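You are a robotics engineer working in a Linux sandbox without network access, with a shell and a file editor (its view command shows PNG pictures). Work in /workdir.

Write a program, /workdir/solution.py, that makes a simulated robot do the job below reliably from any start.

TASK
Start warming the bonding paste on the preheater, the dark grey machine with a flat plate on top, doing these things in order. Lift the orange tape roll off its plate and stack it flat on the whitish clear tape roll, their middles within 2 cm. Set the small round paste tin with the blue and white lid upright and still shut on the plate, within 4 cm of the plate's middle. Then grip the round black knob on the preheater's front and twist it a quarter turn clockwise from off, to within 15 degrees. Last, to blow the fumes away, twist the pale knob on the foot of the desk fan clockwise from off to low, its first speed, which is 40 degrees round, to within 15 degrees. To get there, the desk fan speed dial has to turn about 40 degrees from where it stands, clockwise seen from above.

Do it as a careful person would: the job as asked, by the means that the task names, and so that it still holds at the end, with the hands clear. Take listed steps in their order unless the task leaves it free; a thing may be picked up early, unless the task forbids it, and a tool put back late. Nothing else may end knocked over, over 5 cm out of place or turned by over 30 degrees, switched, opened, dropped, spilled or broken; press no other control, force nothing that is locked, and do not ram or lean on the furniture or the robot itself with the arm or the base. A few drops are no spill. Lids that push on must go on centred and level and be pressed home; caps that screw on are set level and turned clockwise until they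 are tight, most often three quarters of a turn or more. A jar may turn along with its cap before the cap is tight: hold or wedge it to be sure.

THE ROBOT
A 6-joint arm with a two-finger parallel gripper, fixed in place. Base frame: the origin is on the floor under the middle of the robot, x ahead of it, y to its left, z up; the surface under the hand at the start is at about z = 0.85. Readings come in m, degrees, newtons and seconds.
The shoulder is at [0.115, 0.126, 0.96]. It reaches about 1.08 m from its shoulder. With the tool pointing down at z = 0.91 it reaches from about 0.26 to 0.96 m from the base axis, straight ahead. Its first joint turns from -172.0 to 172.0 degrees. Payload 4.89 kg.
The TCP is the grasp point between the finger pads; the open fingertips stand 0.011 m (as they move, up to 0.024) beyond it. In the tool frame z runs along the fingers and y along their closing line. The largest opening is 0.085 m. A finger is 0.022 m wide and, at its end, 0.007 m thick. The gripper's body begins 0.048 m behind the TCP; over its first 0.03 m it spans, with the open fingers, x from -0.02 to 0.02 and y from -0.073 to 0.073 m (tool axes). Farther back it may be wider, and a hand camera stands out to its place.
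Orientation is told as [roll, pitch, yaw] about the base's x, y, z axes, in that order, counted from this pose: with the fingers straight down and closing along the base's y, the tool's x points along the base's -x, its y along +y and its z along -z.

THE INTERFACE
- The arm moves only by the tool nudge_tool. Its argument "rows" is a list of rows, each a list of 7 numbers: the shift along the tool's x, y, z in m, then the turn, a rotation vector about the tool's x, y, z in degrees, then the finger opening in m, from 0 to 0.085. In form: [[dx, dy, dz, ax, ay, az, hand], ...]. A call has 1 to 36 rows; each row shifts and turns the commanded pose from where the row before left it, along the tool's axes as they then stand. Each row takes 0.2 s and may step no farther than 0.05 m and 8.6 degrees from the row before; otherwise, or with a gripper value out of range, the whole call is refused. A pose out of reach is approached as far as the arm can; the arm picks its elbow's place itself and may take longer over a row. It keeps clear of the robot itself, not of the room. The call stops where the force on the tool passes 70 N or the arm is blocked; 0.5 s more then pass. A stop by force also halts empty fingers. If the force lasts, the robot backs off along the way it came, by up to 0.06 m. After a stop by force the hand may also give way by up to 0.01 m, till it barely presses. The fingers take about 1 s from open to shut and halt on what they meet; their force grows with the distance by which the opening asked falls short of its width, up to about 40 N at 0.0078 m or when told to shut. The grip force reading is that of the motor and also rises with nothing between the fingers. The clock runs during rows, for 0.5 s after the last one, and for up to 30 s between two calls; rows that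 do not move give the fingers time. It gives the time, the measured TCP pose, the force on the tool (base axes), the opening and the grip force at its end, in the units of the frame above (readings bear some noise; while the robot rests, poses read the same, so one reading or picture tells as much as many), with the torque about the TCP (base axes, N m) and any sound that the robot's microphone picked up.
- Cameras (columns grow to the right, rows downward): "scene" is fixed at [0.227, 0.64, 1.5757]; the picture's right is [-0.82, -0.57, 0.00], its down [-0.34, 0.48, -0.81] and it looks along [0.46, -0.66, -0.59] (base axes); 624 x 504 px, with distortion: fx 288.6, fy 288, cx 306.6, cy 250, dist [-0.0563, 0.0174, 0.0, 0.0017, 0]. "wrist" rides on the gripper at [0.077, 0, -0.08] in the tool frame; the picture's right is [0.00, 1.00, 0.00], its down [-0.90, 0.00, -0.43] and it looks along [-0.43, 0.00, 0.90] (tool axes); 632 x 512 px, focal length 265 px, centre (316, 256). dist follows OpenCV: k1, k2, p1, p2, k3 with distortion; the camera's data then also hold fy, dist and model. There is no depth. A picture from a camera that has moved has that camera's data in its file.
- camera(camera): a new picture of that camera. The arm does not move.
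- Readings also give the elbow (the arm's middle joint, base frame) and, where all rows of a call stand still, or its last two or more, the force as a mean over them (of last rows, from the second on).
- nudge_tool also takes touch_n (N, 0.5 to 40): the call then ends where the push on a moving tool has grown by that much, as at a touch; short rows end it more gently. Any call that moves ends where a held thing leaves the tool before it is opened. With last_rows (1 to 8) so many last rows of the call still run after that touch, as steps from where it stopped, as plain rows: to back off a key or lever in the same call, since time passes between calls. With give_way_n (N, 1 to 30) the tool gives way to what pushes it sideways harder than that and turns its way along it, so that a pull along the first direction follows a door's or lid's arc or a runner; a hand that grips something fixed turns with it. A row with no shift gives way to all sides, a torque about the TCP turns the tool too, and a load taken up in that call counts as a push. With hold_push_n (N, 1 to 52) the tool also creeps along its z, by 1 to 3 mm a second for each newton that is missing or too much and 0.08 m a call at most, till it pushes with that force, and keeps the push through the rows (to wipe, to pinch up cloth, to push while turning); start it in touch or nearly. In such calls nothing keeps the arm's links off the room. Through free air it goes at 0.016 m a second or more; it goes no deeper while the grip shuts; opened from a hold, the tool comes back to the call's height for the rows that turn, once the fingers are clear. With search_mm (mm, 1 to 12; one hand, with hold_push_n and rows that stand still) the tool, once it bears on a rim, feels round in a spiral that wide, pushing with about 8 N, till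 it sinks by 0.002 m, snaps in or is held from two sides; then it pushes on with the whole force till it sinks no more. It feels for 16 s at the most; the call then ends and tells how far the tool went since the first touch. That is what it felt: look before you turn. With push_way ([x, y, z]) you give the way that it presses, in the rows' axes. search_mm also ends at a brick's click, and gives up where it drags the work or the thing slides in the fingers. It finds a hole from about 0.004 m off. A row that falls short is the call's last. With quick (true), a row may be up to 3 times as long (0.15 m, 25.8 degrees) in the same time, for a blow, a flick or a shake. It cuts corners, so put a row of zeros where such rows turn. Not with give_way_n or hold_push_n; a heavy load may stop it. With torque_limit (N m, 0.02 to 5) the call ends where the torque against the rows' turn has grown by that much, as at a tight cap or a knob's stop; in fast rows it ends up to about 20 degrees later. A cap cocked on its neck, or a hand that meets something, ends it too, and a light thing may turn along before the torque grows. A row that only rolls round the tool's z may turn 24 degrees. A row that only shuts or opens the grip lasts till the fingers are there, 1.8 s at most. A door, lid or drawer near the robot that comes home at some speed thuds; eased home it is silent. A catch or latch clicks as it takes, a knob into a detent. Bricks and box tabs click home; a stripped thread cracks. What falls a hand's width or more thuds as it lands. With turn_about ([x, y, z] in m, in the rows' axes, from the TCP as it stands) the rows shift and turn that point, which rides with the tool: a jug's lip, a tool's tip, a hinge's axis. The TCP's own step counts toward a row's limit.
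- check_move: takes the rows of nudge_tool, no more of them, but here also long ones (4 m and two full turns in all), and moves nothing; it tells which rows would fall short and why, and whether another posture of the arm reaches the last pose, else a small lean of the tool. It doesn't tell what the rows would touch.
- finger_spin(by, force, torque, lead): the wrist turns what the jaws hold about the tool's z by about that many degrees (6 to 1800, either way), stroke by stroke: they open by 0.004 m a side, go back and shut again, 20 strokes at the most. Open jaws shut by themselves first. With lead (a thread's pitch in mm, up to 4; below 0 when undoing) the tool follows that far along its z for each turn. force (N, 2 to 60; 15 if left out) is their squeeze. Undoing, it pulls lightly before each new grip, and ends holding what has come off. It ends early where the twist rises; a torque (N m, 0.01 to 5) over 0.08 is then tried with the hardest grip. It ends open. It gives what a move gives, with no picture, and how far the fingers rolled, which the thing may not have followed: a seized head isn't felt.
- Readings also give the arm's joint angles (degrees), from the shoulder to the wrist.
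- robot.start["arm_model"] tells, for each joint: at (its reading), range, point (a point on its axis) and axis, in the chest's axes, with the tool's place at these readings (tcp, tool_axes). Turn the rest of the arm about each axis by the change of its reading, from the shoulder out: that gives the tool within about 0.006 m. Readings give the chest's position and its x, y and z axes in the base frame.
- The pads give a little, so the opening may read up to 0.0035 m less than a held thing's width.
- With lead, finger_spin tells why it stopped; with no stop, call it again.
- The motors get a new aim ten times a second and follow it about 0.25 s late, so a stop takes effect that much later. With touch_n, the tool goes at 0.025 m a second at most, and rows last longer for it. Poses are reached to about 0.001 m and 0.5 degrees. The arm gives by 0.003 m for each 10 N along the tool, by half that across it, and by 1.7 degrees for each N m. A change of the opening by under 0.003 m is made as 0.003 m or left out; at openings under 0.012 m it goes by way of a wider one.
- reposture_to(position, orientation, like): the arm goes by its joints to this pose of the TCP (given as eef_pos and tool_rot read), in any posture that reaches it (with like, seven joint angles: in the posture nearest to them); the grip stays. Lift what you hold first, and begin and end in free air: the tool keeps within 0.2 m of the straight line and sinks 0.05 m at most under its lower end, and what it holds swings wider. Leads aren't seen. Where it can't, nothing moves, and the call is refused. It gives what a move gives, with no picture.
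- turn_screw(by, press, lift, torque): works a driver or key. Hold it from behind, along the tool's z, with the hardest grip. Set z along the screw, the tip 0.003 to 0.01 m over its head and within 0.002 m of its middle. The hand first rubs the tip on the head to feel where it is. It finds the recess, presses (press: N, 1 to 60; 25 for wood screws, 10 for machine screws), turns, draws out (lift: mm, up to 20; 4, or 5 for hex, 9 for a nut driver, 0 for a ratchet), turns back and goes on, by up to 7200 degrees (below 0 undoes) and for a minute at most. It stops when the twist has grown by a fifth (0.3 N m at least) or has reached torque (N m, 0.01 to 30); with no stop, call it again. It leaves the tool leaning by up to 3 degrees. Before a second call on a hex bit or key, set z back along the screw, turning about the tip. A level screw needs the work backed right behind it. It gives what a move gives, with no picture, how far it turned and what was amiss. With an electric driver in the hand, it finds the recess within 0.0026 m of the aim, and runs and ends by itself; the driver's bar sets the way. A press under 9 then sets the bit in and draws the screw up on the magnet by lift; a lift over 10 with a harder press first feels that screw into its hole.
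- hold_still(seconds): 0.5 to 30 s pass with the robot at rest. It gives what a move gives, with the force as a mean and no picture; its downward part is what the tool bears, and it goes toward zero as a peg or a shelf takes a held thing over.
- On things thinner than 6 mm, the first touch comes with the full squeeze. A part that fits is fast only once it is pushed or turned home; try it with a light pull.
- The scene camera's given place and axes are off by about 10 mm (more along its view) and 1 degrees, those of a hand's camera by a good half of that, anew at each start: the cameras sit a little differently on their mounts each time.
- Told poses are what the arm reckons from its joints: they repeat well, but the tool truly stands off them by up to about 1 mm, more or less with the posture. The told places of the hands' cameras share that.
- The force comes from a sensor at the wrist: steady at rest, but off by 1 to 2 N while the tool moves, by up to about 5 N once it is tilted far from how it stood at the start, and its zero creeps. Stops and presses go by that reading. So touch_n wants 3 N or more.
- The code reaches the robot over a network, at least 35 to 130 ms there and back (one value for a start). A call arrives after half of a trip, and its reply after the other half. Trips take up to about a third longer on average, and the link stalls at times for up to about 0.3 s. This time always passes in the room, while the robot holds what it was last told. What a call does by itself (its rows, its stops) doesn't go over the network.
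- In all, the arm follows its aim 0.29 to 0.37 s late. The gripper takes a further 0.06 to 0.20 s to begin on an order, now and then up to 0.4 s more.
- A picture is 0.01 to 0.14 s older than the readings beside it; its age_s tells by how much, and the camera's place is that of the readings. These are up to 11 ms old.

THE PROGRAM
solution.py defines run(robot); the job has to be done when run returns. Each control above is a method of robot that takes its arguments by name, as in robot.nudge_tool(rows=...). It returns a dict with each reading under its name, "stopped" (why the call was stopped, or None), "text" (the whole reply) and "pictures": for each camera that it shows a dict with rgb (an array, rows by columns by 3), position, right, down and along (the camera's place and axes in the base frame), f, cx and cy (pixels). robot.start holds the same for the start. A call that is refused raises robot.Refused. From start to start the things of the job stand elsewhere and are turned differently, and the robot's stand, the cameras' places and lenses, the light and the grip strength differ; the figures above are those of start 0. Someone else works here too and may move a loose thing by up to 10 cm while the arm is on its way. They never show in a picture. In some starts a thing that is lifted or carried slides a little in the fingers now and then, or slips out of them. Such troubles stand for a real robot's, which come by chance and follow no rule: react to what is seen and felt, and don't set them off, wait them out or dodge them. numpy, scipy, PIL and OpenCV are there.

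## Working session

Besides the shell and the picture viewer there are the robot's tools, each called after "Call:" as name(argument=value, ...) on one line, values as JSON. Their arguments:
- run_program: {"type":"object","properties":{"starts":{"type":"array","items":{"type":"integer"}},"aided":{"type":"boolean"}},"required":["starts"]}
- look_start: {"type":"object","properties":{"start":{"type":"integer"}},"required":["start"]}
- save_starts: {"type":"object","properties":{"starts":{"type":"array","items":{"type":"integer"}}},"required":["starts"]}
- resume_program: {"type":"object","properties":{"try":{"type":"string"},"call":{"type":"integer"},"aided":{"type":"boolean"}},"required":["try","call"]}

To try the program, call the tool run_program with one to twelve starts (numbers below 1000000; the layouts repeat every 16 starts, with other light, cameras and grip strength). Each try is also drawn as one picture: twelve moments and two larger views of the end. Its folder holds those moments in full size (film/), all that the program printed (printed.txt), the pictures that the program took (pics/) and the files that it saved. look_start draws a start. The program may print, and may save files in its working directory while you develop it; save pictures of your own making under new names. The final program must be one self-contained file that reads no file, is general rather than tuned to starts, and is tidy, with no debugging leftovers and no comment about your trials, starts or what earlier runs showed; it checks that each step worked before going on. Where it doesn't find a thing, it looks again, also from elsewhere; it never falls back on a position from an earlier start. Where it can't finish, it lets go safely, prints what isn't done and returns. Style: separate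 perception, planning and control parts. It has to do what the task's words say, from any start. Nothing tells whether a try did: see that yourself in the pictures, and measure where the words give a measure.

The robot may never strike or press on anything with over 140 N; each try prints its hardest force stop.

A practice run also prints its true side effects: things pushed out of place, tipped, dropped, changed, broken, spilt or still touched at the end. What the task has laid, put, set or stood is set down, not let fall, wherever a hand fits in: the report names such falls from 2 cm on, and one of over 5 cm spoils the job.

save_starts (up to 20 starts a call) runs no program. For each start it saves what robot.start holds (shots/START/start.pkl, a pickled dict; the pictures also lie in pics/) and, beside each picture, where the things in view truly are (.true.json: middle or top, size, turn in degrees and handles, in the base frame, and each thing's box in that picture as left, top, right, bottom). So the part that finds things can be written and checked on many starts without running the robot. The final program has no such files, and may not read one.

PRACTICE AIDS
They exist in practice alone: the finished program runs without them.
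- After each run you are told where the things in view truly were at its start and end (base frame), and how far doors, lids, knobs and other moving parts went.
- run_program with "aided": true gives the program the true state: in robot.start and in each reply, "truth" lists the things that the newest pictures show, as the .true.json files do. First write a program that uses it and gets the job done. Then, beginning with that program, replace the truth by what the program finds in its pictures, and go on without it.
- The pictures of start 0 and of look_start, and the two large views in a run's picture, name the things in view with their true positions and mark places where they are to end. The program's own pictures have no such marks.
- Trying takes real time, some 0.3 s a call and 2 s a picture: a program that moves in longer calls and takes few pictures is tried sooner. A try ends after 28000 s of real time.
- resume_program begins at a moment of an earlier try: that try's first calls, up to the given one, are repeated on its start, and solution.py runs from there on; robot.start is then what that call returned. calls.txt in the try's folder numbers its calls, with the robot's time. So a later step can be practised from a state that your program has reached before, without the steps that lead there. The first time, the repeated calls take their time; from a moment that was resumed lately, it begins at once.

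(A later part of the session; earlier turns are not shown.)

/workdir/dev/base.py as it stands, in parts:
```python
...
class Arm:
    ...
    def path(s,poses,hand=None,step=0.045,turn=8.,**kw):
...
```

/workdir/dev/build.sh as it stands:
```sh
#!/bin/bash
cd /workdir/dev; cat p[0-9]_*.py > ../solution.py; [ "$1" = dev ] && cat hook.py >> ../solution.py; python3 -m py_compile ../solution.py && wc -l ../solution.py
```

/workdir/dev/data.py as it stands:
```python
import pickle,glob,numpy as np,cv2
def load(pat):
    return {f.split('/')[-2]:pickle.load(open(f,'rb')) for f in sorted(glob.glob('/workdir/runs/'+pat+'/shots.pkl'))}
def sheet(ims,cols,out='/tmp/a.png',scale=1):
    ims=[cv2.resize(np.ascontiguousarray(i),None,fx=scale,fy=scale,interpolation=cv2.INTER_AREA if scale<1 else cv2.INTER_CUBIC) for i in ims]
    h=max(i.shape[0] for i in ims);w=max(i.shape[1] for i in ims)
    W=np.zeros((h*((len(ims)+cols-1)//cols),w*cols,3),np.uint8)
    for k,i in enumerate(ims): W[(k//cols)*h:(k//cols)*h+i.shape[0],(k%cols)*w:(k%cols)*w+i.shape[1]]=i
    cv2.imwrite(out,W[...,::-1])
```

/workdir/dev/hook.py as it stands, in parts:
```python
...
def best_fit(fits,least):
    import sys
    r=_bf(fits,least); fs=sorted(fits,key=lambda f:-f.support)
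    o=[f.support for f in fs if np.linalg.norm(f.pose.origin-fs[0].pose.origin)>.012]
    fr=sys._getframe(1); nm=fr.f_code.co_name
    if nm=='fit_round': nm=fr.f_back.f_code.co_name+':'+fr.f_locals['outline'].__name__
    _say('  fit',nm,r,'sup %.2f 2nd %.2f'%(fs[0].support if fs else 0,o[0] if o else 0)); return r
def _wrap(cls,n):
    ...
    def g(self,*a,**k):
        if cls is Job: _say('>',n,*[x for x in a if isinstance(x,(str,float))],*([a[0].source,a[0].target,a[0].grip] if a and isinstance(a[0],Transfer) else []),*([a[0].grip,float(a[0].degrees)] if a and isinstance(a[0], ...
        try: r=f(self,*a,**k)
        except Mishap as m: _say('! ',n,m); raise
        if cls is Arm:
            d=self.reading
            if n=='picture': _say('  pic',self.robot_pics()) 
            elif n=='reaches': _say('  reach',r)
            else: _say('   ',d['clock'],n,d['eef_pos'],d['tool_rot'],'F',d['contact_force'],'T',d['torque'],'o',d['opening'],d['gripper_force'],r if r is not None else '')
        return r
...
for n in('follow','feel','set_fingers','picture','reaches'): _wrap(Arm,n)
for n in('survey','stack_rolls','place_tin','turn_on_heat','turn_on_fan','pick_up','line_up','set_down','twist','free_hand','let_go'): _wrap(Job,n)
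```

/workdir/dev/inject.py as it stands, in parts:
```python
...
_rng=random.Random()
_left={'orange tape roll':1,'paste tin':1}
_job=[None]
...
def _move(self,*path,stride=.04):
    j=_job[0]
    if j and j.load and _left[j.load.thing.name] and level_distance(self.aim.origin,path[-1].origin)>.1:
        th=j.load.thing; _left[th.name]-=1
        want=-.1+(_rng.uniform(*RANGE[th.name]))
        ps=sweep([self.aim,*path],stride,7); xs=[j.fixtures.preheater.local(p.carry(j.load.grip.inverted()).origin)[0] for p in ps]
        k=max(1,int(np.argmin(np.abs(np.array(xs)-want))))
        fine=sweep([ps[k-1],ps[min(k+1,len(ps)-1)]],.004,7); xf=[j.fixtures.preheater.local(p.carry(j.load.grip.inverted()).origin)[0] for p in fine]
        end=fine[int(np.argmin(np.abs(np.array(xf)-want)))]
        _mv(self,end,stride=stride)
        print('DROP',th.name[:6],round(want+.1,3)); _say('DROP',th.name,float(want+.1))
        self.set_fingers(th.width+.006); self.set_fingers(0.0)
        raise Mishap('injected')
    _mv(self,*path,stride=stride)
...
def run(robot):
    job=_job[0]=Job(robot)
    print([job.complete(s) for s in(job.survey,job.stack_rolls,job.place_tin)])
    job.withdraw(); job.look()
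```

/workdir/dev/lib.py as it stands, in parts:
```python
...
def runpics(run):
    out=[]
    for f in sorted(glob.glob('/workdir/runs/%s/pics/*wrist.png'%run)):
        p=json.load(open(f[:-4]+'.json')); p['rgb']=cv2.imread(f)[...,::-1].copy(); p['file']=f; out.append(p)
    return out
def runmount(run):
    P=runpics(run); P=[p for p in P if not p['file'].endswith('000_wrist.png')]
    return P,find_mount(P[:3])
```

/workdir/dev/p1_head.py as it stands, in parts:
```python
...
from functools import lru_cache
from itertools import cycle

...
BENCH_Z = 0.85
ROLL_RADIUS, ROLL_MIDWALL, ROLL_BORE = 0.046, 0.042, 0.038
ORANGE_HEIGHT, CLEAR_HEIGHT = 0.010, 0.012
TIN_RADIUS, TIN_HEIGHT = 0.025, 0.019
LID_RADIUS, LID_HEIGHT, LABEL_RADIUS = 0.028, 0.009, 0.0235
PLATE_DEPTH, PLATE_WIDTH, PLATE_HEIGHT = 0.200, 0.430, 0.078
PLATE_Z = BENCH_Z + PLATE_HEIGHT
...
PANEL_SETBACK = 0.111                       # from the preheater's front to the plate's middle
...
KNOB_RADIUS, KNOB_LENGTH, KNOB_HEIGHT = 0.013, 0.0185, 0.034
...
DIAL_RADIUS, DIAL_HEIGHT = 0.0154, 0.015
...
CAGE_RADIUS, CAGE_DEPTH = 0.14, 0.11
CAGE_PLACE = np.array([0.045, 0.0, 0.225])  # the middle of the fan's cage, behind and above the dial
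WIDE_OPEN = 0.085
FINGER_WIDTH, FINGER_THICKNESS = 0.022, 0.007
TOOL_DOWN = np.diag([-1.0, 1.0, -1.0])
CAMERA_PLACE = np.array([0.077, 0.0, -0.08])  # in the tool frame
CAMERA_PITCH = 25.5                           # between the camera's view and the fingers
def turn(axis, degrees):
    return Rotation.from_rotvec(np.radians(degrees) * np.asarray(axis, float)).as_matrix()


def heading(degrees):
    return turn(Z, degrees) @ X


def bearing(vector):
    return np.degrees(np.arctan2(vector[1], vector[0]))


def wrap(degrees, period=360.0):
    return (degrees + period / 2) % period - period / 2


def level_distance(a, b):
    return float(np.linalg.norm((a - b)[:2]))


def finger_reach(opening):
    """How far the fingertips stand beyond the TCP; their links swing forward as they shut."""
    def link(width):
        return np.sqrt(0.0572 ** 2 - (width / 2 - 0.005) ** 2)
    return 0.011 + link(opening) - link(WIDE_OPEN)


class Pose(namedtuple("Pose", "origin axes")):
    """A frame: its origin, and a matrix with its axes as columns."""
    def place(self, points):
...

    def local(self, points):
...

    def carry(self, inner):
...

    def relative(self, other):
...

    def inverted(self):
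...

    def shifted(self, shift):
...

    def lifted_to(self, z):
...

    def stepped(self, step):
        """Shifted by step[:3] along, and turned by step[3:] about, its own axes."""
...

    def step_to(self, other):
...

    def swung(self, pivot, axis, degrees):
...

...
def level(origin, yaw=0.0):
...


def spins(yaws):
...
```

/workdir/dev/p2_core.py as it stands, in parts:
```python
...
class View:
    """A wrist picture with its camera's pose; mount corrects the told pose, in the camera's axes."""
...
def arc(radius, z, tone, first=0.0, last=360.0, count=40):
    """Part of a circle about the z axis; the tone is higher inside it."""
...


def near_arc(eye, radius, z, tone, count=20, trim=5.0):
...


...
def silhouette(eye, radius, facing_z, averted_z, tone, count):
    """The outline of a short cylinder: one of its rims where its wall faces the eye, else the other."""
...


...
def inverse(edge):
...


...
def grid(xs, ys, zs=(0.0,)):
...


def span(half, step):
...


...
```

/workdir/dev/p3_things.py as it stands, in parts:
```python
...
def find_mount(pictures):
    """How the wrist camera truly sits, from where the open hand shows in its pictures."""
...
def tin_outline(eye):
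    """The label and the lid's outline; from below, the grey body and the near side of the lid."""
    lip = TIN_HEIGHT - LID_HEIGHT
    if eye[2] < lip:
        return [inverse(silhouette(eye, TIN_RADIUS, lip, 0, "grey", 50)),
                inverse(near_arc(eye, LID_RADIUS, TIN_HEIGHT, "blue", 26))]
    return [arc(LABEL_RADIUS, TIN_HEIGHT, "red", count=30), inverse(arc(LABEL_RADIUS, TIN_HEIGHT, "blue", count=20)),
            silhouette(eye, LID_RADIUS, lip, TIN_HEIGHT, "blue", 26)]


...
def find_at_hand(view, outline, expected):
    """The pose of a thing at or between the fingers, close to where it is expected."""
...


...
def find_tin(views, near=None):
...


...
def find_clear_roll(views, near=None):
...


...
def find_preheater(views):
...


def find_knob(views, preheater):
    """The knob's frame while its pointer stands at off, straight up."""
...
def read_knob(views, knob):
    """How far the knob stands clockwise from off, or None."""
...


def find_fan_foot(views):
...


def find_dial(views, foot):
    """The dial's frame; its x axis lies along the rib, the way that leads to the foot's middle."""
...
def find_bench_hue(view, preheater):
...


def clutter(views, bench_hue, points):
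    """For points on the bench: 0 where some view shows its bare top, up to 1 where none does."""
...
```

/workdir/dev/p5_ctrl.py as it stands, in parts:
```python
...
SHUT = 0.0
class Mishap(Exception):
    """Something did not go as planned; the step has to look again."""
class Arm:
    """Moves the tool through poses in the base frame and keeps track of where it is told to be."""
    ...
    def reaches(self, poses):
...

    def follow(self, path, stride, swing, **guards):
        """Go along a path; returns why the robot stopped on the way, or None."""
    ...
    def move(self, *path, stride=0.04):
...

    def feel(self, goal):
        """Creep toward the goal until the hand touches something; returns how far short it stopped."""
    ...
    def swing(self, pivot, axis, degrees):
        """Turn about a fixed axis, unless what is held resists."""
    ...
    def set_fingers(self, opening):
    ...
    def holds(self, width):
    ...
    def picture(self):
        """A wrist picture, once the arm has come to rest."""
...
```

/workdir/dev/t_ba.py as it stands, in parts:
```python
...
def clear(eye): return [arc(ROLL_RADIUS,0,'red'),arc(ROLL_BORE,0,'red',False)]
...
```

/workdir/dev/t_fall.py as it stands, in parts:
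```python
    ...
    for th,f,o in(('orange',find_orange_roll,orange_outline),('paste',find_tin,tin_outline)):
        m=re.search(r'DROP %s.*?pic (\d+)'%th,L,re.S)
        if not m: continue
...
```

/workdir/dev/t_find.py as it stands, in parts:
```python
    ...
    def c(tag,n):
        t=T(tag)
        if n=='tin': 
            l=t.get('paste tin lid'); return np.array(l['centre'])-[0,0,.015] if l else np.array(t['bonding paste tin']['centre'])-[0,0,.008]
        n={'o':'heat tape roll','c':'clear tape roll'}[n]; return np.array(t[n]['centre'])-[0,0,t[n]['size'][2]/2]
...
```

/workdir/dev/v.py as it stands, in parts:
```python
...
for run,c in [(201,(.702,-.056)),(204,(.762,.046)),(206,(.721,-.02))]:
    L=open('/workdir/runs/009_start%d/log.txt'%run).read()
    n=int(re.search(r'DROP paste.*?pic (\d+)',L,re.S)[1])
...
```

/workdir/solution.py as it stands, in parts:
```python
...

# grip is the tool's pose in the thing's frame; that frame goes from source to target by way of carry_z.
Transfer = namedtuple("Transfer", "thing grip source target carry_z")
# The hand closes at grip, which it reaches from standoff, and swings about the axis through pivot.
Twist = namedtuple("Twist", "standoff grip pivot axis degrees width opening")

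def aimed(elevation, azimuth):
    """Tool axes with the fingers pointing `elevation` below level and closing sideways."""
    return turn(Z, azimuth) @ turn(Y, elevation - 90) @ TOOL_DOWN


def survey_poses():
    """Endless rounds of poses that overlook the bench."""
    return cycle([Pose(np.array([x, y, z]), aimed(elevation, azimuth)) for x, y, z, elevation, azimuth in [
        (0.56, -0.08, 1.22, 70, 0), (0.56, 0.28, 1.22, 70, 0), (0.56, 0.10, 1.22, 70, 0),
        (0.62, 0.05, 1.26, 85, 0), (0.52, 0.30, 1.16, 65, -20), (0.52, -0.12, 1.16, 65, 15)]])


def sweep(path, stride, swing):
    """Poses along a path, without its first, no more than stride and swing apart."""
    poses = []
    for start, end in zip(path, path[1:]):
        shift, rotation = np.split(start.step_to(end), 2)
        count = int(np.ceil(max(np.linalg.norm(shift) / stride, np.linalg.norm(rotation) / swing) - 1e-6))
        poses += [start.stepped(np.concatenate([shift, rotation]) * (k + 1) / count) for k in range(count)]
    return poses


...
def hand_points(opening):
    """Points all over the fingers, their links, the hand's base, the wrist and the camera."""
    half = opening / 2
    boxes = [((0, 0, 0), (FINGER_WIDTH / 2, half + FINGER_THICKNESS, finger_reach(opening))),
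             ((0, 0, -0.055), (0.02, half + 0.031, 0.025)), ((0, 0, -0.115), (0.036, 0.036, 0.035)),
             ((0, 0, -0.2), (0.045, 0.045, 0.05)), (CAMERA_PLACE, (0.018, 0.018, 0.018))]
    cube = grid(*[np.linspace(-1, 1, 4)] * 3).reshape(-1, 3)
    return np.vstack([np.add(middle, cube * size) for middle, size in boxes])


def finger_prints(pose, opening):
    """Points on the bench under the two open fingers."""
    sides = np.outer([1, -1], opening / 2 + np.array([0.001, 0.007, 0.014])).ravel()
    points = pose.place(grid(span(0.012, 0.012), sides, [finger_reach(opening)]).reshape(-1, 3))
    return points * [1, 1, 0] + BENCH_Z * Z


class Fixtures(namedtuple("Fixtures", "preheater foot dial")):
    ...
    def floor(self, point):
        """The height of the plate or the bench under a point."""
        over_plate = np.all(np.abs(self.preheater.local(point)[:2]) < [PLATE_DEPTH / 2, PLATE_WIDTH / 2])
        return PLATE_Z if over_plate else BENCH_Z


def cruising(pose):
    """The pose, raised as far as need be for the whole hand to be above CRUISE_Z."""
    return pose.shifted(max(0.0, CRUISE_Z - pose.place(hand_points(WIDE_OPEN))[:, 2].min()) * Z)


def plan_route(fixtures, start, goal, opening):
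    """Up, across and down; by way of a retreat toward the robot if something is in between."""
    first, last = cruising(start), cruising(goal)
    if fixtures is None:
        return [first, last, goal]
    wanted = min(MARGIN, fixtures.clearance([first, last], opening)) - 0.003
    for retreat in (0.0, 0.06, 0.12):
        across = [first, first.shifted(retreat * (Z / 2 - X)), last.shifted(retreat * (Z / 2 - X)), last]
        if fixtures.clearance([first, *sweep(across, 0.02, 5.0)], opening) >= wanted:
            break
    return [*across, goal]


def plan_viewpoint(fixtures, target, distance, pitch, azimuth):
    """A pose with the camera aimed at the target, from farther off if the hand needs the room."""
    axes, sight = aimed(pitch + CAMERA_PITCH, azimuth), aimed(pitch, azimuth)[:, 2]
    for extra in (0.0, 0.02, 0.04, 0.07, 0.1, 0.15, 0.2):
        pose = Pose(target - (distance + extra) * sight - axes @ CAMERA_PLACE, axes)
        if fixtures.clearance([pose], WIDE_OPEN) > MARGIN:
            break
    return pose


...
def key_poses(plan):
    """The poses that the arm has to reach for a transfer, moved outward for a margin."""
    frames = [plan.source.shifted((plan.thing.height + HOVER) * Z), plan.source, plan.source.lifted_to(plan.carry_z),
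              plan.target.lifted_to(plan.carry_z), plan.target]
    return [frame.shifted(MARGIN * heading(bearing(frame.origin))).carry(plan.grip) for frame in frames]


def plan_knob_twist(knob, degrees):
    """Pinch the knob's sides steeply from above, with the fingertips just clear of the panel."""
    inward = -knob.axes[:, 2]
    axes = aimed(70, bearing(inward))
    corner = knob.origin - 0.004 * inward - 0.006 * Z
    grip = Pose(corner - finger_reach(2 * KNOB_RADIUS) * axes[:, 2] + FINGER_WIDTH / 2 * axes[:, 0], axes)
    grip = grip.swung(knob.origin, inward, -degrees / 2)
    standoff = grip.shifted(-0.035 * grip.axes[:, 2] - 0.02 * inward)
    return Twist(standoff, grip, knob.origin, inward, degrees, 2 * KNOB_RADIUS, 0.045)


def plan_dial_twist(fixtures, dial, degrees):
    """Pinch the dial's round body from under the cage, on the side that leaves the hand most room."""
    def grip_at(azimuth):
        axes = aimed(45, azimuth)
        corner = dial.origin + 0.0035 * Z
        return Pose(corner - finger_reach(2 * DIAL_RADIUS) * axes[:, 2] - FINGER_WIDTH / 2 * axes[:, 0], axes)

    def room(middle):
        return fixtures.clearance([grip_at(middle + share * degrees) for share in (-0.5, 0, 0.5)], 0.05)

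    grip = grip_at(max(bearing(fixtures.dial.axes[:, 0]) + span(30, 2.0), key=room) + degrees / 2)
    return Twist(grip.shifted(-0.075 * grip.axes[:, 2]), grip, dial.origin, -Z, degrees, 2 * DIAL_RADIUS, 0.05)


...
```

```bash
cd /workdir/dev && python3 - <<'E'
p=open('p3_things.py').read()
p=p.replace('''        return [inverse(silhouette(eye, TIN_RADIUS, lip, 0, "grey", 50)),
                inverse(near_arc(eye, LID_RADIUS, TIN_HEIGHT, "blue", 26))]''','''        return [inverse(arc(TIN_RADIUS, 0, "grey", count=50)), inverse(near_arc(eye, LID_RADIUS, TIN_HEIGHT, "blue", 26))]''').replace("from below, the grey body and","from below, the grey underside and")
open('p3_things.py','w').write(p)
E
cat > p4_plan.py <<'E'
# ----------------------------------------------------------------------------------------------
# Planning
# ----------------------------------------------------------------------------------------------

MARGIN = 0.015                  # kept between the hand and the preheater or the fan
CRUISE_Z = BENCH_Z + 0.10       # the hand travels above this, over all that lies on the bench
LIFT = 0.015                    # a carried thing passes this far above the plate
HOVER = 0.035                   # a last look is taken from this far above a grip or a set-down
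SPINS = spins(range(0, 360, 15))
WORST_COST = 40.0

# A round thing to carry: the pads close on `width`, at one of the `offsets` from its middle along
# their closing line, with the fingers pointing into its top face at one of the `elevations`.
Loose = namedtuple("Loose", "name find outline radius height width opening offsets elevations")
ORANGE_ROLL = Loose("orange tape roll", find_orange_roll, orange_outline, ROLL_RADIUS, ORANGE_HEIGHT,
                    ROLL_RADIUS - ROLL_BORE, 0.030, (ROLL_MIDWALL, -ROLL_MIDWALL), (90, 78, 70, 60, 110, 130, 145))
TIN = Loose("paste tin", find_tin, tin_outline, LID_RADIUS, TIN_HEIGHT,
            2 * LID_RADIUS, 0.078, (0.0,), (90, 78, 70, 60, 110, 130, 150, -60, -150))

# grip is the tool's pose in the thing's frame. That frame goes from source, by way of clear and
# of the height carry_z, to target.
Transfer = namedtuple("Transfer", "thing grip source clear carry_z target")

# The hand closes at grip, which it reaches from standoff, and swings about the axis through pivot.
Twist = namedtuple("Twist", "standoff grip pivot axis degrees width opening")


class Layout:
    """Where things stand, as far as is known. The dial's rib lies as it does at off."""

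    def __init__(self, overview, preheater, foot, dial):
        self.overview, self.preheater, self.foot, self.dial = overview, preheater, foot, dial
        self.bench_hue = find_bench_hue(overview[0], preheater)
        self.knob = None
        self.last_seen = {}     # poses of the loose things, by the function that finds them

    def clearance(self, poses, opening):
        """The least distance of the hand from the bench, the preheater, the fan's cage and the clear roll."""
        points = np.vstack([pose.place(hand_points(opening)) for pose in poses])
        along, across, up = (self.dial.local(points) - CAGE_PLACE).T
        solids = [points[:, 2:] - BENCH_Z,
                  np.abs(self.preheater.local(points) + PLATE_HEIGHT * Z) - [PANEL_SETBACK, PLATE_WIDTH / 2, PLATE_HEIGHT],
                  np.column_stack([np.abs(along) - CAGE_DEPTH / 2, np.hypot(across, up) - CAGE_RADIUS])]
        if self.knob:
            solids.append(np.abs(self.knob.local(points)) - [KNOB_RADIUS, KNOB_RADIUS + 0.004, KNOB_LENGTH])
        if find_clear_roll in self.last_seen:
            x, y, z = self.last_seen[find_clear_roll].local(points).T
            solids.append(np.column_stack([np.abs(np.hypot(x, y) - ROLL_MIDWALL) - 0.007, z - CLEAR_HEIGHT]))
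        return min((np.linalg.norm(np.maximum(out, 0), axis=1) + np.minimum(out.max(axis=1), 0)).min() for out in solids)

    def floor(self, point):
        """The height of the plate or the bench under a point."""
        over_plate = np.all(np.abs(self.preheater.local(point)[:2]) < [PLATE_DEPTH / 2, PLATE_WIDTH / 2])
        return PLATE_Z if over_plate else BENCH_Z

    def drawn_clear(self, pose, radius):
        """A round thing's pose, drawn back if it lies too near the preheater's front to rise past the knob."""
        inner = self.preheater.relative(pose)
        overlap = inner.origin[0] + radius * np.linalg.norm(inner.axes[0, :2]) + PANEL_SETBACK + KNOB_LENGTH + 0.008
        if pose.origin[2] < PLATE_Z - 0.01 and 0 < overlap < 0.05:
            return pose.shifted(LIFT * Z - overlap * self.preheater.axes[:, 0])
        return pose


def aimed(elevation, azimuth):
    """Tool axes with the fingers pointing `elevation` below level and closing sideways."""
    return turn(Z, azimuth) @ turn(Y, elevation - 90) @ TOOL_DOWN


def survey_poses():
    """Endless rounds of poses that overlook the bench."""
    return cycle([Pose(np.array([x, y, z]), aimed(elevation, azimuth)) for x, y, z, elevation, azimuth in [
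        (0.56, -0.08, 1.22, 70, 0), (0.56, 0.28, 1.22, 70, 0), (0.56, 0.10, 1.22, 70, 0),
        (0.62, 0.05, 1.26, 85, 0), (0.52, 0.30, 1.16, 65, -20), (0.52, -0.12, 1.16, 65, 15)]])


def sweep(path, stride, swing):
    """Poses along a path, without its first, no more than stride and swing apart."""
    poses = []
    for start, end in zip(path, path[1:]):
        shift, rotation = np.split(start.step_to(end), 2)
        count = int(np.ceil(max(np.linalg.norm(shift) / stride, np.linalg.norm(rotation) / swing) - 1e-6))
        poses += [start.stepped(np.concatenate([shift, rotation]) * (k + 1) / count) for k in range(count)]
    return poses


@lru_cache(None)
def hand_points(opening):
    """Points all over the fingers, their links, the hand's base, the wrist and the camera."""
    half = opening / 2
    boxes = [((0, 0, 0), (FINGER_WIDTH / 2, half + FINGER_THICKNESS, finger_reach(opening))),
             ((0, 0, -0.055), (0.02, half + 0.031, 0.025)), ((0, 0, -0.115), (0.036, 0.036, 0.035)),
             ((0, 0, -0.2), (0.045, 0.045, 0.05)), (CAMERA_PLACE, (0.018, 0.018, 0.018))]
    cube = grid(*[np.linspace(-1, 1, 4)] * 3).reshape(-1, 3)
    return np.vstack([np.add(middle, cube * size) for middle, size in boxes])


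def finger_prints(pose, opening):
    """Points on the bench under the two open fingers."""
    sides = np.outer([1, -1], opening / 2 + np.array([0.001, 0.007, 0.014])).ravel()
    points = pose.place(grid(span(0.012, 0.012), sides, [finger_reach(opening)]).reshape(-1, 3))
    return points * [1, 1, 0] + BENCH_Z * Z


def cruising(pose):
    """The pose, raised as far as need be for the whole hand to be above CRUISE_Z."""
    return pose.shifted(max(0.0, CRUISE_Z - pose.place(hand_points(WIDE_OPEN))[:, 2].min()) * Z)


def plan_route(layout, start, goal, opening):
    """Up, across and down; by way of a retreat toward the robot if something is in between."""
    first, last = cruising(start), cruising(goal)
    if layout is None:
        return [first, last, goal]
    wanted = min(MARGIN, layout.clearance([first, last], opening)) - 0.003
    for retreat in (0.0, 0.06, 0.12):
        across = [first, first.shifted(retreat * (Z / 2 - X)), last.shifted(retreat * (Z / 2 - X)), last]
        if layout.clearance([first, *sweep(across, 0.02, 5.0)], opening) >= wanted:
            break
    return [*across, goal]


def plan_viewpoint(layout, target, distance, pitch, azimuth):
    """A pose with the camera aimed at the target, from farther off if the hand needs the room."""
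    axes, sight = aimed(pitch + CAMERA_PITCH, azimuth), aimed(pitch, azimuth)[:, 2]
    for extra in (0.0, 0.02, 0.04, 0.07, 0.1, 0.15, 0.2):
        pose = Pose(target - (distance + extra) * sight - axes @ CAMERA_PLACE, axes)
        if layout.clearance([pose], WIDE_OPEN) > MARGIN:
            break
    return pose


def grip_of(thing, elevation, offset):
    """The tool's pose in a thing's frame, with the shut fingertips 2 mm short of its far face."""
    axes = aimed(abs(elevation), 0)
    slant = FINGER_WIDTH / 2 * axes[0, 2]
    tips = np.array([slant, offset, 0.002 + abs(slant)])
    grip = Pose(tips - finger_reach(thing.width) * axes[:, 2], axes)
    return grip if elevation > 0 else Pose(thing.height * Z, turn(Y, 180)).carry(grip)


def stances(place, on_edge=None):
    """The ways to turn a thing's frame about its axis; or, given its radius, to stand it on edge there."""
    inner = [Pose(on_edge * Z, turn(Y, tilt)) for tilt in (90, -90)] if on_edge else [level(0 * Z)]
    return [place.carry(spin).carry(stance) for spin in SPINS for stance in inner]


def rank_frames(layout, views, thing, frames, grip):
    """A thing's frames with a cost for having the hand in that grip there; best first."""
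    ranked = []
    for frame in frames:
        tool = frame.carry(grip)
        yaw, slant = abs(bearing(turn(Z, -90) @ tool.axes[:, 1])), 180 - tool.tilt
        if yaw < 100 and slant < 65:
            cramped = max(0, 1 - layout.clearance([tool.shifted(1.5 * MARGIN * Z)], thing.opening) / MARGIN)
            blocked = max(0, -layout.clearance([tool], thing.opening) / 0.002)
            prints = finger_prints(tool, thing.opening)
            covered = clutter(views, layout.bench_hue, prints).mean() if layout.floor(frame.origin) == BENCH_Z else 0
            ranked.append((yaw / 90 + slant / 48 + 10 * (cramped + blocked) + 8 * covered, frame))
    return sorted(ranked, key=itemgetter(0))


def plan_transfers(layout, thing, source, views, targets):
    """The ways to move a thing that shows in the views into one of the target frames, best first."""
    short_hop = level_distance(source.origin, targets[0].origin) < 0.12 and source.tilt < 20
    carry_z = max(source.origin[2] + LIFT, targets[0].origin[2] + LIFT, BENCH_Z + 0.045 if short_hop else PLATE_Z + LIFT)
    plans = []
    for elevation, offset in product(thing.elevations, thing.offsets):
        grip = grip_of(thing, elevation, offset)
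        ends = rank_frames(layout, layout.overview, thing, targets, grip)[:1]
        starts = rank_frames(layout, views, thing, stances(source), grip)
        plans += [(start_cost + end_cost, Transfer(thing, grip, start, layout.drawn_clear(start, thing.radius), carry_z, end))
                  for (start_cost, start), (end_cost, end) in product(starts, ends)]
    return [plan for cost, plan in sorted(plans, key=itemgetter(0)) if cost < WORST_COST]


def hover_pose(plan):
    return plan.source.carry(plan.grip).stepped([0, 0, -plan.thing.height - HOVER, 0, 0, 0])


def key_poses(plan):
    """The poses that the arm has to reach for a transfer, moved outward for a margin."""
    frames = [plan.source, plan.clear.lifted_to(plan.carry_z), plan.target.lifted_to(plan.carry_z), plan.target]
    poses = [hover_pose(plan), *(frame.carry(plan.grip) for frame in frames)]
    return [pose.shifted(MARGIN * heading(bearing(pose.origin))) for pose in poses]


def alike(pose, other):
    shift, rotation = np.split(pose.step_to(other), 2)
    return np.linalg.norm(shift) < 0.015 and np.linalg.norm(rotation) < 25


def plan_knob_twist(knob, degrees):
    """Pinch the knob's sides steeply from above, with the fingertips just clear of the panel."""
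    inward = -knob.axes[:, 2]
    axes = aimed(70, bearing(inward))
    corner = knob.origin - 0.004 * inward - 0.006 * Z
    grip = Pose(corner - finger_reach(2 * KNOB_RADIUS) * axes[:, 2] + FINGER_WIDTH / 2 * axes[:, 0], axes)
    grip = grip.swung(knob.origin, inward, -degrees / 2)
    standoff = grip.shifted(-0.035 * grip.axes[:, 2] - 0.02 * inward)
    return Twist(standoff, grip, knob.origin, inward, degrees, 2 * KNOB_RADIUS, 0.045)


def plan_dial_twist(layout, dial, degrees):
    """Pinch the dial's round body from under the cage, on the side that leaves the hand most room."""
    def grip_at(azimuth):
        axes = aimed(45, azimuth)
        corner = dial.origin + 0.0035 * Z
        return Pose(corner - finger_reach(2 * DIAL_RADIUS) * axes[:, 2] - FINGER_WIDTH / 2 * axes[:, 0], axes)

    def room(middle):
        return layout.clearance([grip_at(middle + share * degrees) for share in (-0.5, 0, 0.5)], 0.05)

    grip = grip_at(max(bearing(layout.dial.axes[:, 0]) + span(30, 2.0), key=room) + degrees / 2)
    return Twist(grip.shifted(-0.075 * grip.axes[:, 2]), grip, dial.origin, -Z, degrees, 2 * DIAL_RADIUS, 0.05)


E
sed -i 's/^from itertools import cycle/from itertools import cycle, product\nfrom operator import itemgetter/' p1_head.py
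cat > p6_job.py <<'E'
# ----------------------------------------------------------------------------------------------
# The job
# ----------------------------------------------------------------------------------------------

SLANTS = (0, 0, 10, -10, 5, -5, 15, -15)    # each round of a step looks from this much farther round
STACK_SLACK, TIN_SLACK = 0.010, 0.025
KNOB_TURN, KNOB_SLACK = 90.0, 6.0
DIAL_TURN, DIAL_SLACK = 46.0, 4.0           # the first speed sets in at 40 degrees, so go a little past


class Job:
    """Each step looks first. It returns True if its work is done, and otherwise has a go at it."""

    def __init__(self, robot):
        self.arm = Arm(robot)
        self.lookouts = survey_poses()
        self.slant = 0
        self.mount = self.layout = self.tin_at_first = self.dial_at_first = None
        self.failed_grips = []
        self.load = None        # the transfer under way, while its thing is in the fingers
        self.way_out = None     # the pose to back off to, while the fingers are at a knob

    # Getting about and looking

    def travel(self, goal, opening=WIDE_OPEN):
        first, *rest = plan_route(self.layout, self.arm.aim, goal, opening)
        self.arm.move(first)
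        self.arm.opening = opening
        self.arm.move(*rest)

    def look(self):
        return View(self.arm.picture(), self.mount)

    def look_at(self, target, distance, pitch, *azimuths):
        views = []
        for azimuth in azimuths:
            self.travel(plan_viewpoint(self.layout, target, distance, pitch, azimuth + self.slant))
            views.append(self.look())
        return views

    def look_at_knob(self, knob):
        ahead = bearing(self.layout.preheater.axes[:, 0])
        return self.look_at(knob.origin, 0.17, 30, ahead - 20, ahead + 20)

    def sightings(self, find):
        """Where a thing may be: where it was last seen, then where new pictures of the bench show it."""
        yield self.layout.last_seen.get(find) or find(self.layout.overview)
        for _ in range(3):
            self.travel(next(self.lookouts))
            yield find([self.look()])

    def locate(self, find, name):
        """Find a loose thing and measure it from two sides; returns its pose and those views."""
        for pose in self.sightings(find):
            for _ in range(3):
                if pose is None:
                    break
                target = pose.origin
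                views = self.look_at(target, 0.22, 52, -22, 22)
                pose = find(views, target)
                if pose and level_distance(pose.origin, target) < 0.04:
                    self.layout.last_seen[find] = pose
                    return pose, views
        raise Mishap(f"the {name} is not to be seen")

    def clear_roll_top(self, *views):
        """The middle of the clear roll's top. While it is hidden, it is where it was last seen."""
        known = self.layout.last_seen[find_clear_roll]
        roll = self.layout.last_seen[find_clear_roll] = find_clear_roll(views, known.origin) or known
        return roll.origin + CLEAR_HEIGHT * Z

    # Handling things

    def transfer(self, thing, source, views, targets, follow_target=None):
        """Move a thing into one of the target frames; follow_target tells from a view where they are by now."""
        for plan in plan_transfers(self.layout, thing, source, views, targets):
            untried = not any(alike(plan.source.carry(plan.grip), grip) for grip in self.failed_grips)
            if untried and self.arm.reaches(key_poses(plan)):
                self.pick_up(plan)
                self.set_down(plan, self.line_up(plan, follow_target))
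                return
        self.failed_grips.clear()
        raise Mishap(f"the hand cannot get at the {thing.name}")

    def pick_up(self, plan):
        thing, grip = plan.thing, plan.source.carry(plan.grip)
        self.travel(hover_pose(plan), thing.opening)
        seen = find_at_hand(self.look(), thing.outline, plan.source)
        if seen is None or level_distance(seen.origin, plan.source.origin) > 0.006:
            raise Mishap(f"the {thing.name} no longer shows where it was")
        self.failed_grips.append(grip)
        short = self.arm.feel(grip)
        if short > 0.004:
            raise Mishap(f"the fingers met something on their way to the {thing.name}")
        if short:
            self.arm.move(self.arm.aim.shifted(0.002 * Z))
        self.arm.set_fingers(SHUT)
        self.check_hold(thing.width, thing.name)
        self.failed_grips.clear()
        self.load = plan
        self.arm.move(plan.clear.carry(plan.grip), plan.clear.lifted_to(plan.carry_z).carry(plan.grip), stride=0.02)

    def line_up(self, plan, follow_target):
        """Bring the load over its target, looking on the way down; returns the tool's pose to set it down."""
        thing, target, height = plan.thing, plan.target, plan.carry_z
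        lowest = min(height, target.origin[2] + HOVER)
        for _ in range(6):
            self.check_hold(thing.width, thing.name)
            self.arm.move(target.lifted_to(height).carry(plan.grip), stride=0.025)
            view = self.look()
            spot = follow_target(view) if follow_target else target.origin
            if level_distance(spot, target.origin) > 0.015:
                target = rank_frames(self.layout, self.layout.overview, thing, stances(level(spot)), plan.grip)[0][1]
                height = plan.carry_z
            elif height > lowest:
                target, height = Pose(spot, target.axes), lowest
            else:
                expected = self.arm.pose.carry(plan.grip.inverted())
                slid = ((find_at_hand(view, thing.outline, expected) or expected).origin - expected.origin) * [1, 1, 0]
                return Pose(spot - slid, target.axes).carry(plan.grip)
        raise Mishap(f"the place for the {thing.name} does not stay put")

    def set_down(self, plan, pose):
        thing, overshoot = plan.thing, 0.008
        self.arm.move(pose.lifted_to(self.arm.aim.origin[2]), stride=0.02)
        short = self.arm.feel(pose.shifted(-overshoot * Z))
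        self.check_hold(thing.width, thing.name)
        if not 0 < short < overshoot + thing.height:
            raise Mishap(f"the {thing.name} did not come to rest where it should")
        self.let_go(thing.opening)

    def check_hold(self, width, name):
        if not self.arm.holds(width):
            raise Mishap(f"the {name} is not in the fingers")

    def twist(self, plan, name):
        self.travel(plan.standoff, plan.opening)
        self.way_out = plan.standoff
        if self.arm.feel(plan.grip) > 0.002:
            raise Mishap(f"the fingers met something on their way to the {name}")
        self.arm.set_fingers(SHUT)
        self.check_hold(plan.width, name)
        self.arm.swing(plan.pivot, plan.axis, plan.degrees)
        self.way_out = self.arm.aim.carry(plan.grip.relative(plan.standoff))
        self.let_go(plan.opening)

    def let_go(self, opening):
        """Open the fingers and draw the hand clear."""
        self.arm.set_fingers(opening)
        if self.load:
            middle = self.arm.pose.carry(self.load.grip.inverted()).origin
            self.layout.last_seen[self.load.thing.find] = level(middle).lifted_to(self.layout.floor(middle))
        self.arm.follow([self.way_out or cruising(self.arm.aim.shifted(HOVER * Z))], 0.02, 5.0)
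        self.load = self.way_out = None

    def free_hand(self):
        """After a mishap: put what is still held back where it came from, and let go."""
        width = self.arm.reading["opening"]
        if self.load and width > 0.004:
            plan = self.load
            above = plan.clear.lifted_to(plan.carry_z).carry(plan.grip)
            self.arm.follow([self.arm.aim.lifted_to(above.origin[2]), above], 0.025, 7.0)
            self.arm.feel(self.arm.aim.lifted_to(plan.source.carry(plan.grip).origin[2] - 0.004))
        self.let_go(min(width + 0.02, WIDE_OPEN) if self.arm.opening == SHUT else self.arm.opening)

    # The steps

    def survey(self):
        pictures = []
        for _ in range(3):
            self.travel(next(self.lookouts))
            pictures.append(self.arm.picture())
        self.mount = self.mount or find_mount(pictures)
        overview = [View(picture, self.mount) for picture in reversed(pictures)]
        preheater, foot = find_preheater(overview), find_fan_foot(overview)
        dial = foot and find_dial(overview, foot)
        if not (self.mount and preheater and dial):
            raise Mishap("the hand, the preheater and the fan do not all show clearly")
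        self.layout = Layout(overview, preheater, foot, dial)
        return True

    def survey_knob(self):
        preheater = self.layout.preheater
        panel = preheater.place([-PANEL_SETBACK, 0, KNOB_HEIGHT - PLATE_HEIGHT])
        rough = find_knob(self.look_at(panel, 0.22, 33, bearing(preheater.axes[:, 0])), preheater)
        self.layout.knob = rough and find_knob(self.look_at_knob(rough), preheater)
        if self.layout.knob is None:
            raise Mishap("the preheater's knob is not to be seen")
        return True

    def stack_rolls(self):
        roll, views = self.locate(find_orange_roll, ORANGE_ROLL.name)
        below = self.layout.last_seen.get(find_clear_roll)
        if below and level_distance(roll.origin, below.origin) < 2 * ROLL_RADIUS and 0.003 < roll.origin[2] - BENCH_Z < 0.03:
            top = self.clear_roll_top(*views)
        else:
            top = self.locate(find_clear_roll, "clear tape roll")[0].origin + CLEAR_HEIGHT * Z
        if rests_at(roll, top, STACK_SLACK):
            return True
        self.transfer(ORANGE_ROLL, roll, views, stances(level(top)), self.clear_roll_top)
        return False

    def place_tin(self):
        tin, views = self.locate(find_tin, TIN.name)
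        self.tin_at_first = self.tin_at_first or tin
        if rests_at(tin, self.layout.preheater.origin, TIN_SLACK):
            return True
        if tin.tilt > 115:      # the hand can right an upturned tin only by way of its edge
            targets = stances(level(self.tin_at_first.origin).lifted_to(BENCH_Z), on_edge=LID_RADIUS)
        else:
            targets = stances(level(self.layout.preheater.origin))
        self.transfer(TIN, tin, views, targets)
        return False

    def turn_on_heat(self):
        knob = self.layout.knob
        turned = read_knob(self.look_at_knob(knob), knob)
        if turned is None:
            raise Mishap("the preheater's knob does not show clearly")
        if abs(turned - KNOB_TURN) < KNOB_SLACK:
            return True
        self.twist(plan_knob_twist(knob, KNOB_TURN - turned), "preheater's knob")
        return False

    def turn_on_fan(self):
        target = self.layout.dial.origin + DIAL_HEIGHT * Z
        dial = find_dial(self.look_at(target, 0.24, 35, bearing(target) - 18, bearing(target) + 22), self.layout.foot)
        if dial is None:
            raise Mishap("the fan's dial does not show clearly")
        self.dial_at_first = self.dial_at_first or dial
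        missing = wrap(DIAL_TURN + bearing(self.dial_at_first.relative(dial).axes[:, 0]), 180)
        if abs(missing) < DIAL_SLACK:
            return True
        self.twist(plan_dial_twist(self.layout, dial, missing), "fan's dial")
        return False

    def complete(self, step):
        """Repeat a step until it finds its work done; returns False if it never does."""
        for self.slant in SLANTS:
            try:
                if step():
                    return True
            except (Mishap, self.arm.robot.Refused) as mishap:
                print(f"Looking again: {mishap}")
                self.free_hand()
        return False

    def withdraw(self):
        rest = Pose(np.array([0.56, 0.05, 1.2]), aimed(75, 0))
        self.arm.follow(plan_route(self.layout, self.arm.aim, rest, self.arm.opening), 0.04, 7.0)


def rests_at(pose, spot, slack):
    return level_distance(pose.origin, spot) < slack and abs(pose.origin[2] - spot[2]) < 0.005 and pose.tilt < 5


def run(robot):
    job = Job(robot)
    steps = [(job.survey, "find the preheater and the fan"),
             (job.survey_knob, "find the preheater's knob"),
             (job.stack_rolls, "stack the orange roll on the clear one"),
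             (job.place_tin, "set the tin on the plate"),
             (job.turn_on_heat, "turn the preheater's knob"),
             (job.turn_on_fan, "turn the fan to low"),
             (job.place_tin, "see that the tin is still on the plate"),
             (job.stack_rolls, "see that the rolls are still stacked")]
    while steps and job.complete(steps[0][0]):
        steps.pop(0)
    job.withdraw()
    print("Not done: " + "; ".join(words for _, words in steps) if steps else "The job is done.")
E
cat > t_plan.py <<'E'
import lib,time,sys
from lib import *
np.set_printoptions(precision=3,suppress=True,linewidth=170)
def tool(p): return 'yaw%4.0f slant%3.0f az%4.0f'%(bearing(turn(Z,-90)@p.axes[:,1]),180-p.tilt,bearing(p.axes[:,2]))
def show(lay,thing,plans,n=2):
    for pl in plans[:n]:
        a,b=pl.source.carry(pl.grip),pl.target.carry(pl.grip)
        print('    e%4.0f off%3.0f'%(np.degrees(np.arctan2(-pl.grip.axes[2,2],pl.grip.axes[0,2])),pl.grip.origin[1]*1e3),'src',tool(a),'%.3f %.3f'%(lay.clearance([a],thing.opening),lay.clearance([a.shifted(.0225*Z)],thing.opening)),'| dst',tool(b),'%.3f %.3f'%(lay.clearance([b],thing.opening),lay.clearance([b.shifted(.0225*Z)],thing.opening)),'back %.3f'%level_distance(pl.source.origin,pl.clear.origin),len(plans))
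def layout(P,M):
    O=[View(p,M) for p in P[:3]][::-1]; pre=find_preheater(O); foot=find_fan_foot(O)
    lay=Layout(O,pre,foot,find_dial(O,foot)); lay.knob=pre.carry(Pose(np.array([-.111,-.055,-.044]),np.column_stack([Z,Y,-X])))
    lay.last_seen[find_clear_roll]=find_clear_roll(O); return lay
if __name__=='__main__':
  for d in sorted(glob.glob('/workdir/runs/'+sys.argv[1])):
    run=d.split('/')[-1]; L=open(d+'/log.txt').read(); P,M=runmount(run); lay=layout(P,M)
    top=lay.last_seen[find_clear_roll].origin+.012*Z; home=find_tin(lay.overview)
    for th,T in(('orange',ORANGE_ROLL),('paste',TIN)):
        m=re.search(r'DROP %s.*?pic (\d+)'%th,L,re.S)
        if m:
            n=int(m[1]); V=[View(p,M) for p in P[n-1:n+1]]; p=T.find(V,V[0].camera.place([0,0,.22]))
        elif len(sys.argv)>2: V=lay.overview; p=T.find(V)
        else: continue
        if not p: continue
        tg=stances(level(top)) if th=='orange' else stances(level(home.origin),LID_RADIUS) if p.tilt>115 else stances(level(lay.preheater.origin))
        t=time.time(); plans=plan_transfers(lay,T,p,V,tg)
        print(run,th,lay.preheater.local(p.origin),'tilt %.0f'%p.tilt,'%.1fs'%(time.time()-t)); show(lay,T,plans,1 if len(sys.argv)>2 else 2)
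E
python3 t_plan.py '009_*'
```

```text
009_start200 orange [-0.15   0.026 -0.054] tilt 31 0.4s
    e  90 off 42 src yaw   2 slant 31 az   9 0.023 0.032 | dst yaw   0 slant  0 az   0 0.003 0.025 back 0.027 132
    e 110 off 42 src yaw   2 slant 11 az  23 0.028 0.036 | dst yaw   0 slant 20 az 180 0.003 0.025 back 0.027 132
009_start201 orange [-0.16   0.089 -0.076] tilt 0 0.5s
    e  90 off 42 src yaw   0 slant  0 az  71 0.005 0.027 | dst yaw   0 slant  0 az   0 0.003 0.025 back 0.023 95
    e  90 off-42 src yaw   0 slant  0 az  71 0.005 0.027 | dst yaw   0 slant  0 az   0 0.003 0.025 back 0.023 95
009_start201 paste [-0.18  -0.11  -0.059] tilt 180 0.2s
    e-120 off  0 src yaw   0 slant 30 az   0 0.008 0.030 | dst yaw  75 slant 60 az-105 0.008 0.019 back 0.000 13
    e-120 off  0 src yaw -15 slant 30 az -15 0.008 0.028 | dst yaw  75 slant 60 az-105 0.008 0.019 back 0.000 13
009_start202 orange [-0.159  0.118 -0.078] tilt 0 0.6s
    e  90 off 42 src yaw   0 slant  0 az   0 0.003 0.025 | dst yaw   0 slant  0 az   0 0.003 0.025 back 0.025 94
    e  90 off-42 src yaw   0 slant  0 az   0 0.003 0.025 | dst yaw   0 slant  0 az   0 0.003 0.025 back 0.025 94
009_start202 paste [-0.136 -0.048 -0.055] tilt 68 0.1s
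    e 110 off  0 src yaw   1 slant 48 az  -1 0.005 0.015 | dst yaw   0 slant 20 az 180 0.008 0.030 back 0.012 18
    e 110 off  0 src yaw   7 slant 49 az  -8 0.004 0.016 | dst yaw   0 slant 20 az 180 0.008 0.030 back 0.012 18
009_start203 orange [-0.126  0.007 -0.038] tilt 61 0.4s
    e 145 off 42 src yaw  -2 slant  6 az  12 0.017 0.017 | dst yaw   0 slant 55 az 180 0.003 0.025 back 0.033 77
    e 145 off 42 src yaw   6 slant 13 az -58 0.020 0.020 | dst yaw   0 slant 55 az 180 0.003 0.025 back 0.033 77
009_start203 paste [-0.163 -0.082 -0.078] tilt 0 0.2s
    e  90 off  0 src yaw   0 slant  0 az   0 0.008 0.023 | dst yaw   0 slant  0 az   0 0.008 0.031 back 0.002 28
    e  90 off  0 src yaw  15 slant  0 az   0 0.008 0.015 | dst yaw   0 slant  0 az   0 0.008 0.031 back 0.002 28
009_start204 orange [-0.165  0.06  -0.072] tilt 7 0.4s
    e  90 off 42 src yaw   0 slant  7 az-174 0.007 0.027 | dst yaw   0 slant  0 az   0 0.003 0.025 back 0.018 92
    e  90 off-42 src yaw   0 slant  7 az-174 0.008 0.023 | dst yaw   0 slant  0 az   0 0.003 0.025 back 0.018 92
009_start204 paste [-0.166 -0.059 -0.061] tilt 177 0.1s
    e-120 off  0 src yaw  -0 slant 33 az  -3 0.004 0.025 | dst yaw -60 slant 60 az 120 0.006 0.016 back 0.000 9
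    e-120 off  0 src yaw  15 slant 32 az  11 0.004 0.021 | dst yaw -60 slant 60 az 120 0.006 0.016 back 0.000 9
009_start205 orange [-0.115  0.133 -0.035] tilt 72 0.2s
    e 145 off-42 src yaw -12 slant 33 az  53 0.005 0.011 | dst yaw -75 slant 55 az 105 0.003 0.025 back 0.037 47
    e 130 off-42 src yaw -12 slant 41 az  31 0.004 0.010 | dst yaw   0 slant 40 az 180 0.000 0.022 back 0.037 47
009_start205 paste [-0.15  -0.037 -0.078] tilt 0 0.1s
    e  70 off  0 src yaw -15 slant 20 az -15 0.008 0.013 | dst yaw   0 slant 20 az   0 0.008 0.030 back 0.016 17
    e  60 off  0 src yaw -15 slant 30 az -15 0.008 0.013 | dst yaw   0 slant 30 az   0 0.008 0.030 back 0.016 17
009_start206 paste [-0.158 -0.123 -0.06 ] tilt 177 0.1s
    e-120 off  0 src yaw  -0 slant 33 az  -3 0.005 0.017 | dst yaw -60 slant 60 az 120 0.007 0.018 back 0.007 7
    e-120 off  0 src yaw  15 slant 32 az  11 0.004 0.024 | dst yaw -60 slant 60 az 120 0.007 0.018 back 0.007 7
009_start207 orange [-0.089 -0.058  0.002] tilt 2 0.3s
    e  90 off 42 src yaw   0 slant  2 az   4 0.004 0.027 | dst yaw   0 slant  0 az   0 0.003 0.025 back 0.000 170
    e  90 off-42 src yaw   0 slant  2 az   4 0.004 0.027 | dst yaw   0 slant  0 az   0 0.003 0.025 back 0.000 170
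009_start207 paste [-0.167 -0.084 -0.078] tilt 0 0.2s
    e  90 off  0 src yaw   0 slant  0 az   0 0.008 0.026 | dst yaw   0 slant  0 az   0 0.008 0.031 back 0.000 31
    e  90 off  0 src yaw  15 slant  0 az   0 0.008 0.019 | dst yaw   0 slant  0 az   0 0.008 0.031 back 0.000 31
```

```bash
cd /workdir/dev && python3 - <<'E'
p=open('p4_plan.py').read()
p=p.replace("yaw / 90 + slant / 48 + 10","yaw / 90 + slant / 60 + (slant / 45) ** 2 + 10")
old=p[p.index('    def drawn_clear('):p.index('def aimed(')]
p=p.replace(old,'''    def drawn_clear(self, pose, radius):
        """A round thing's pose, drawn back if it lies too near the preheater's front or its knob to rise."""
        inner = self.knob.relative(pose)
        _, aside, out = inner.origin
        room = 0.008 + KNOB_LENGTH * (abs(aside) < radius + 2 * KNOB_RADIUS)
        overlap = room + radius * np.linalg.norm(inner.axes[2, :2]) - out
        if pose.origin[2] < PLATE_Z - 0.01 and 0 < overlap < 0.05:
            return pose.shifted(LIFT * Z + overlap * self.knob.axes[:, 2])
        return pose


''')
open('p4_plan.py','w').write(p)
p=open('hook.py').read()
p=p.replace("if nm=='fit_round': nm=fr.f_back.f_code.co_name+':'+fr.f_locals['outline'].__name__","if 'outline' in fr.f_locals: nm=nm+':'+fr.f_locals['outline'].__name__\n    if least in(.6,.7) and nm.startswith('find_lying'): return r")
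p=p.replace("for n in('survey',","for n in('survey','survey_knob',")
open('hook.py','w').write(p)
p=open('inject.py').read()
p=p.replace('j.fixtures','j.layout').replace('(job.survey,job.stack_rolls','(job.survey,job.survey_knob,job.stack_rolls')
open('inject.py','w').write(p)
E
python3 -c "print(.45+.15 in (.6,.7), .55+.15 in (.6,.7))"
sed -i "s/if least in(.6,.7) and/if round(least,2) in(.6,.7) and/" hook.py
python3 t_plan.py '009_start20[035]' | cut -c1-130; ./build.sh dev
```

```text
True False
009_start200 orange [-0.15   0.026 -0.054] tilt 31 0.4s
    e 110 off 42 src yaw   2 slant 11 az  23 0.028 0.036 | dst yaw   0 slant 20 az 180 0.003 0.025 back 0.008 131
    e 110 off 42 src yaw -11 slant 14 az  41 0.023 0.023 | dst yaw   0 slant 20 az 180 0.003 0.025 back 0.008 131
009_start203 orange [-0.126  0.007 -0.038] tilt 61 0.3s
    e 130 off 42 src yaw  -2 slant 21 az   2 0.015 0.015 | dst yaw   0 slant 40 az 180 0.003 0.025 back 0.033 77
    e 145 off 42 src yaw  -2 slant  6 az  12 0.017 0.017 | dst yaw   0 slant 55 az 180 0.003 0.025 back 0.033 77
009_start203 paste [-0.163 -0.082 -0.078] tilt 0 0.1s
    e  90 off  0 src yaw   0 slant  0 az   0 0.008 0.023 | dst yaw   0 slant  0 az   0 0.008 0.031 back 0.002 28
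    e  90 off  0 src yaw  15 slant  0 az   0 0.008 0.015 | dst yaw   0 slant  0 az   0 0.008 0.031 back 0.002 28
009_start205 orange [-0.115  0.133 -0.035] tilt 72 0.3s
    e 130 off-42 src yaw -12 slant 41 az  31 0.004 0.010 | dst yaw   0 slant 40 az 180 0.000 0.022 back 0.018 46
    e 130 off-42 src yaw  -6 slant 34 az  19 0.008 0.008 | dst yaw   0 slant 40 az 180 0.000 0.022 back 0.018 46
009_start205 paste [-0.15  -0.037 -0.078] tilt 0 0.2s
    e  70 off  0 src yaw -15 slant 20 az -15 0.008 0.013 | dst yaw   0 slant 20 az   0 0.008 0.030 back 0.016 17
    e  60 off  0 src yaw -15 slant 30 az -15 0.008 0.013 | dst yaw   0 slant 30 az   0 0.008 0.030 back 0.016 17
1191 ../solution.py
```

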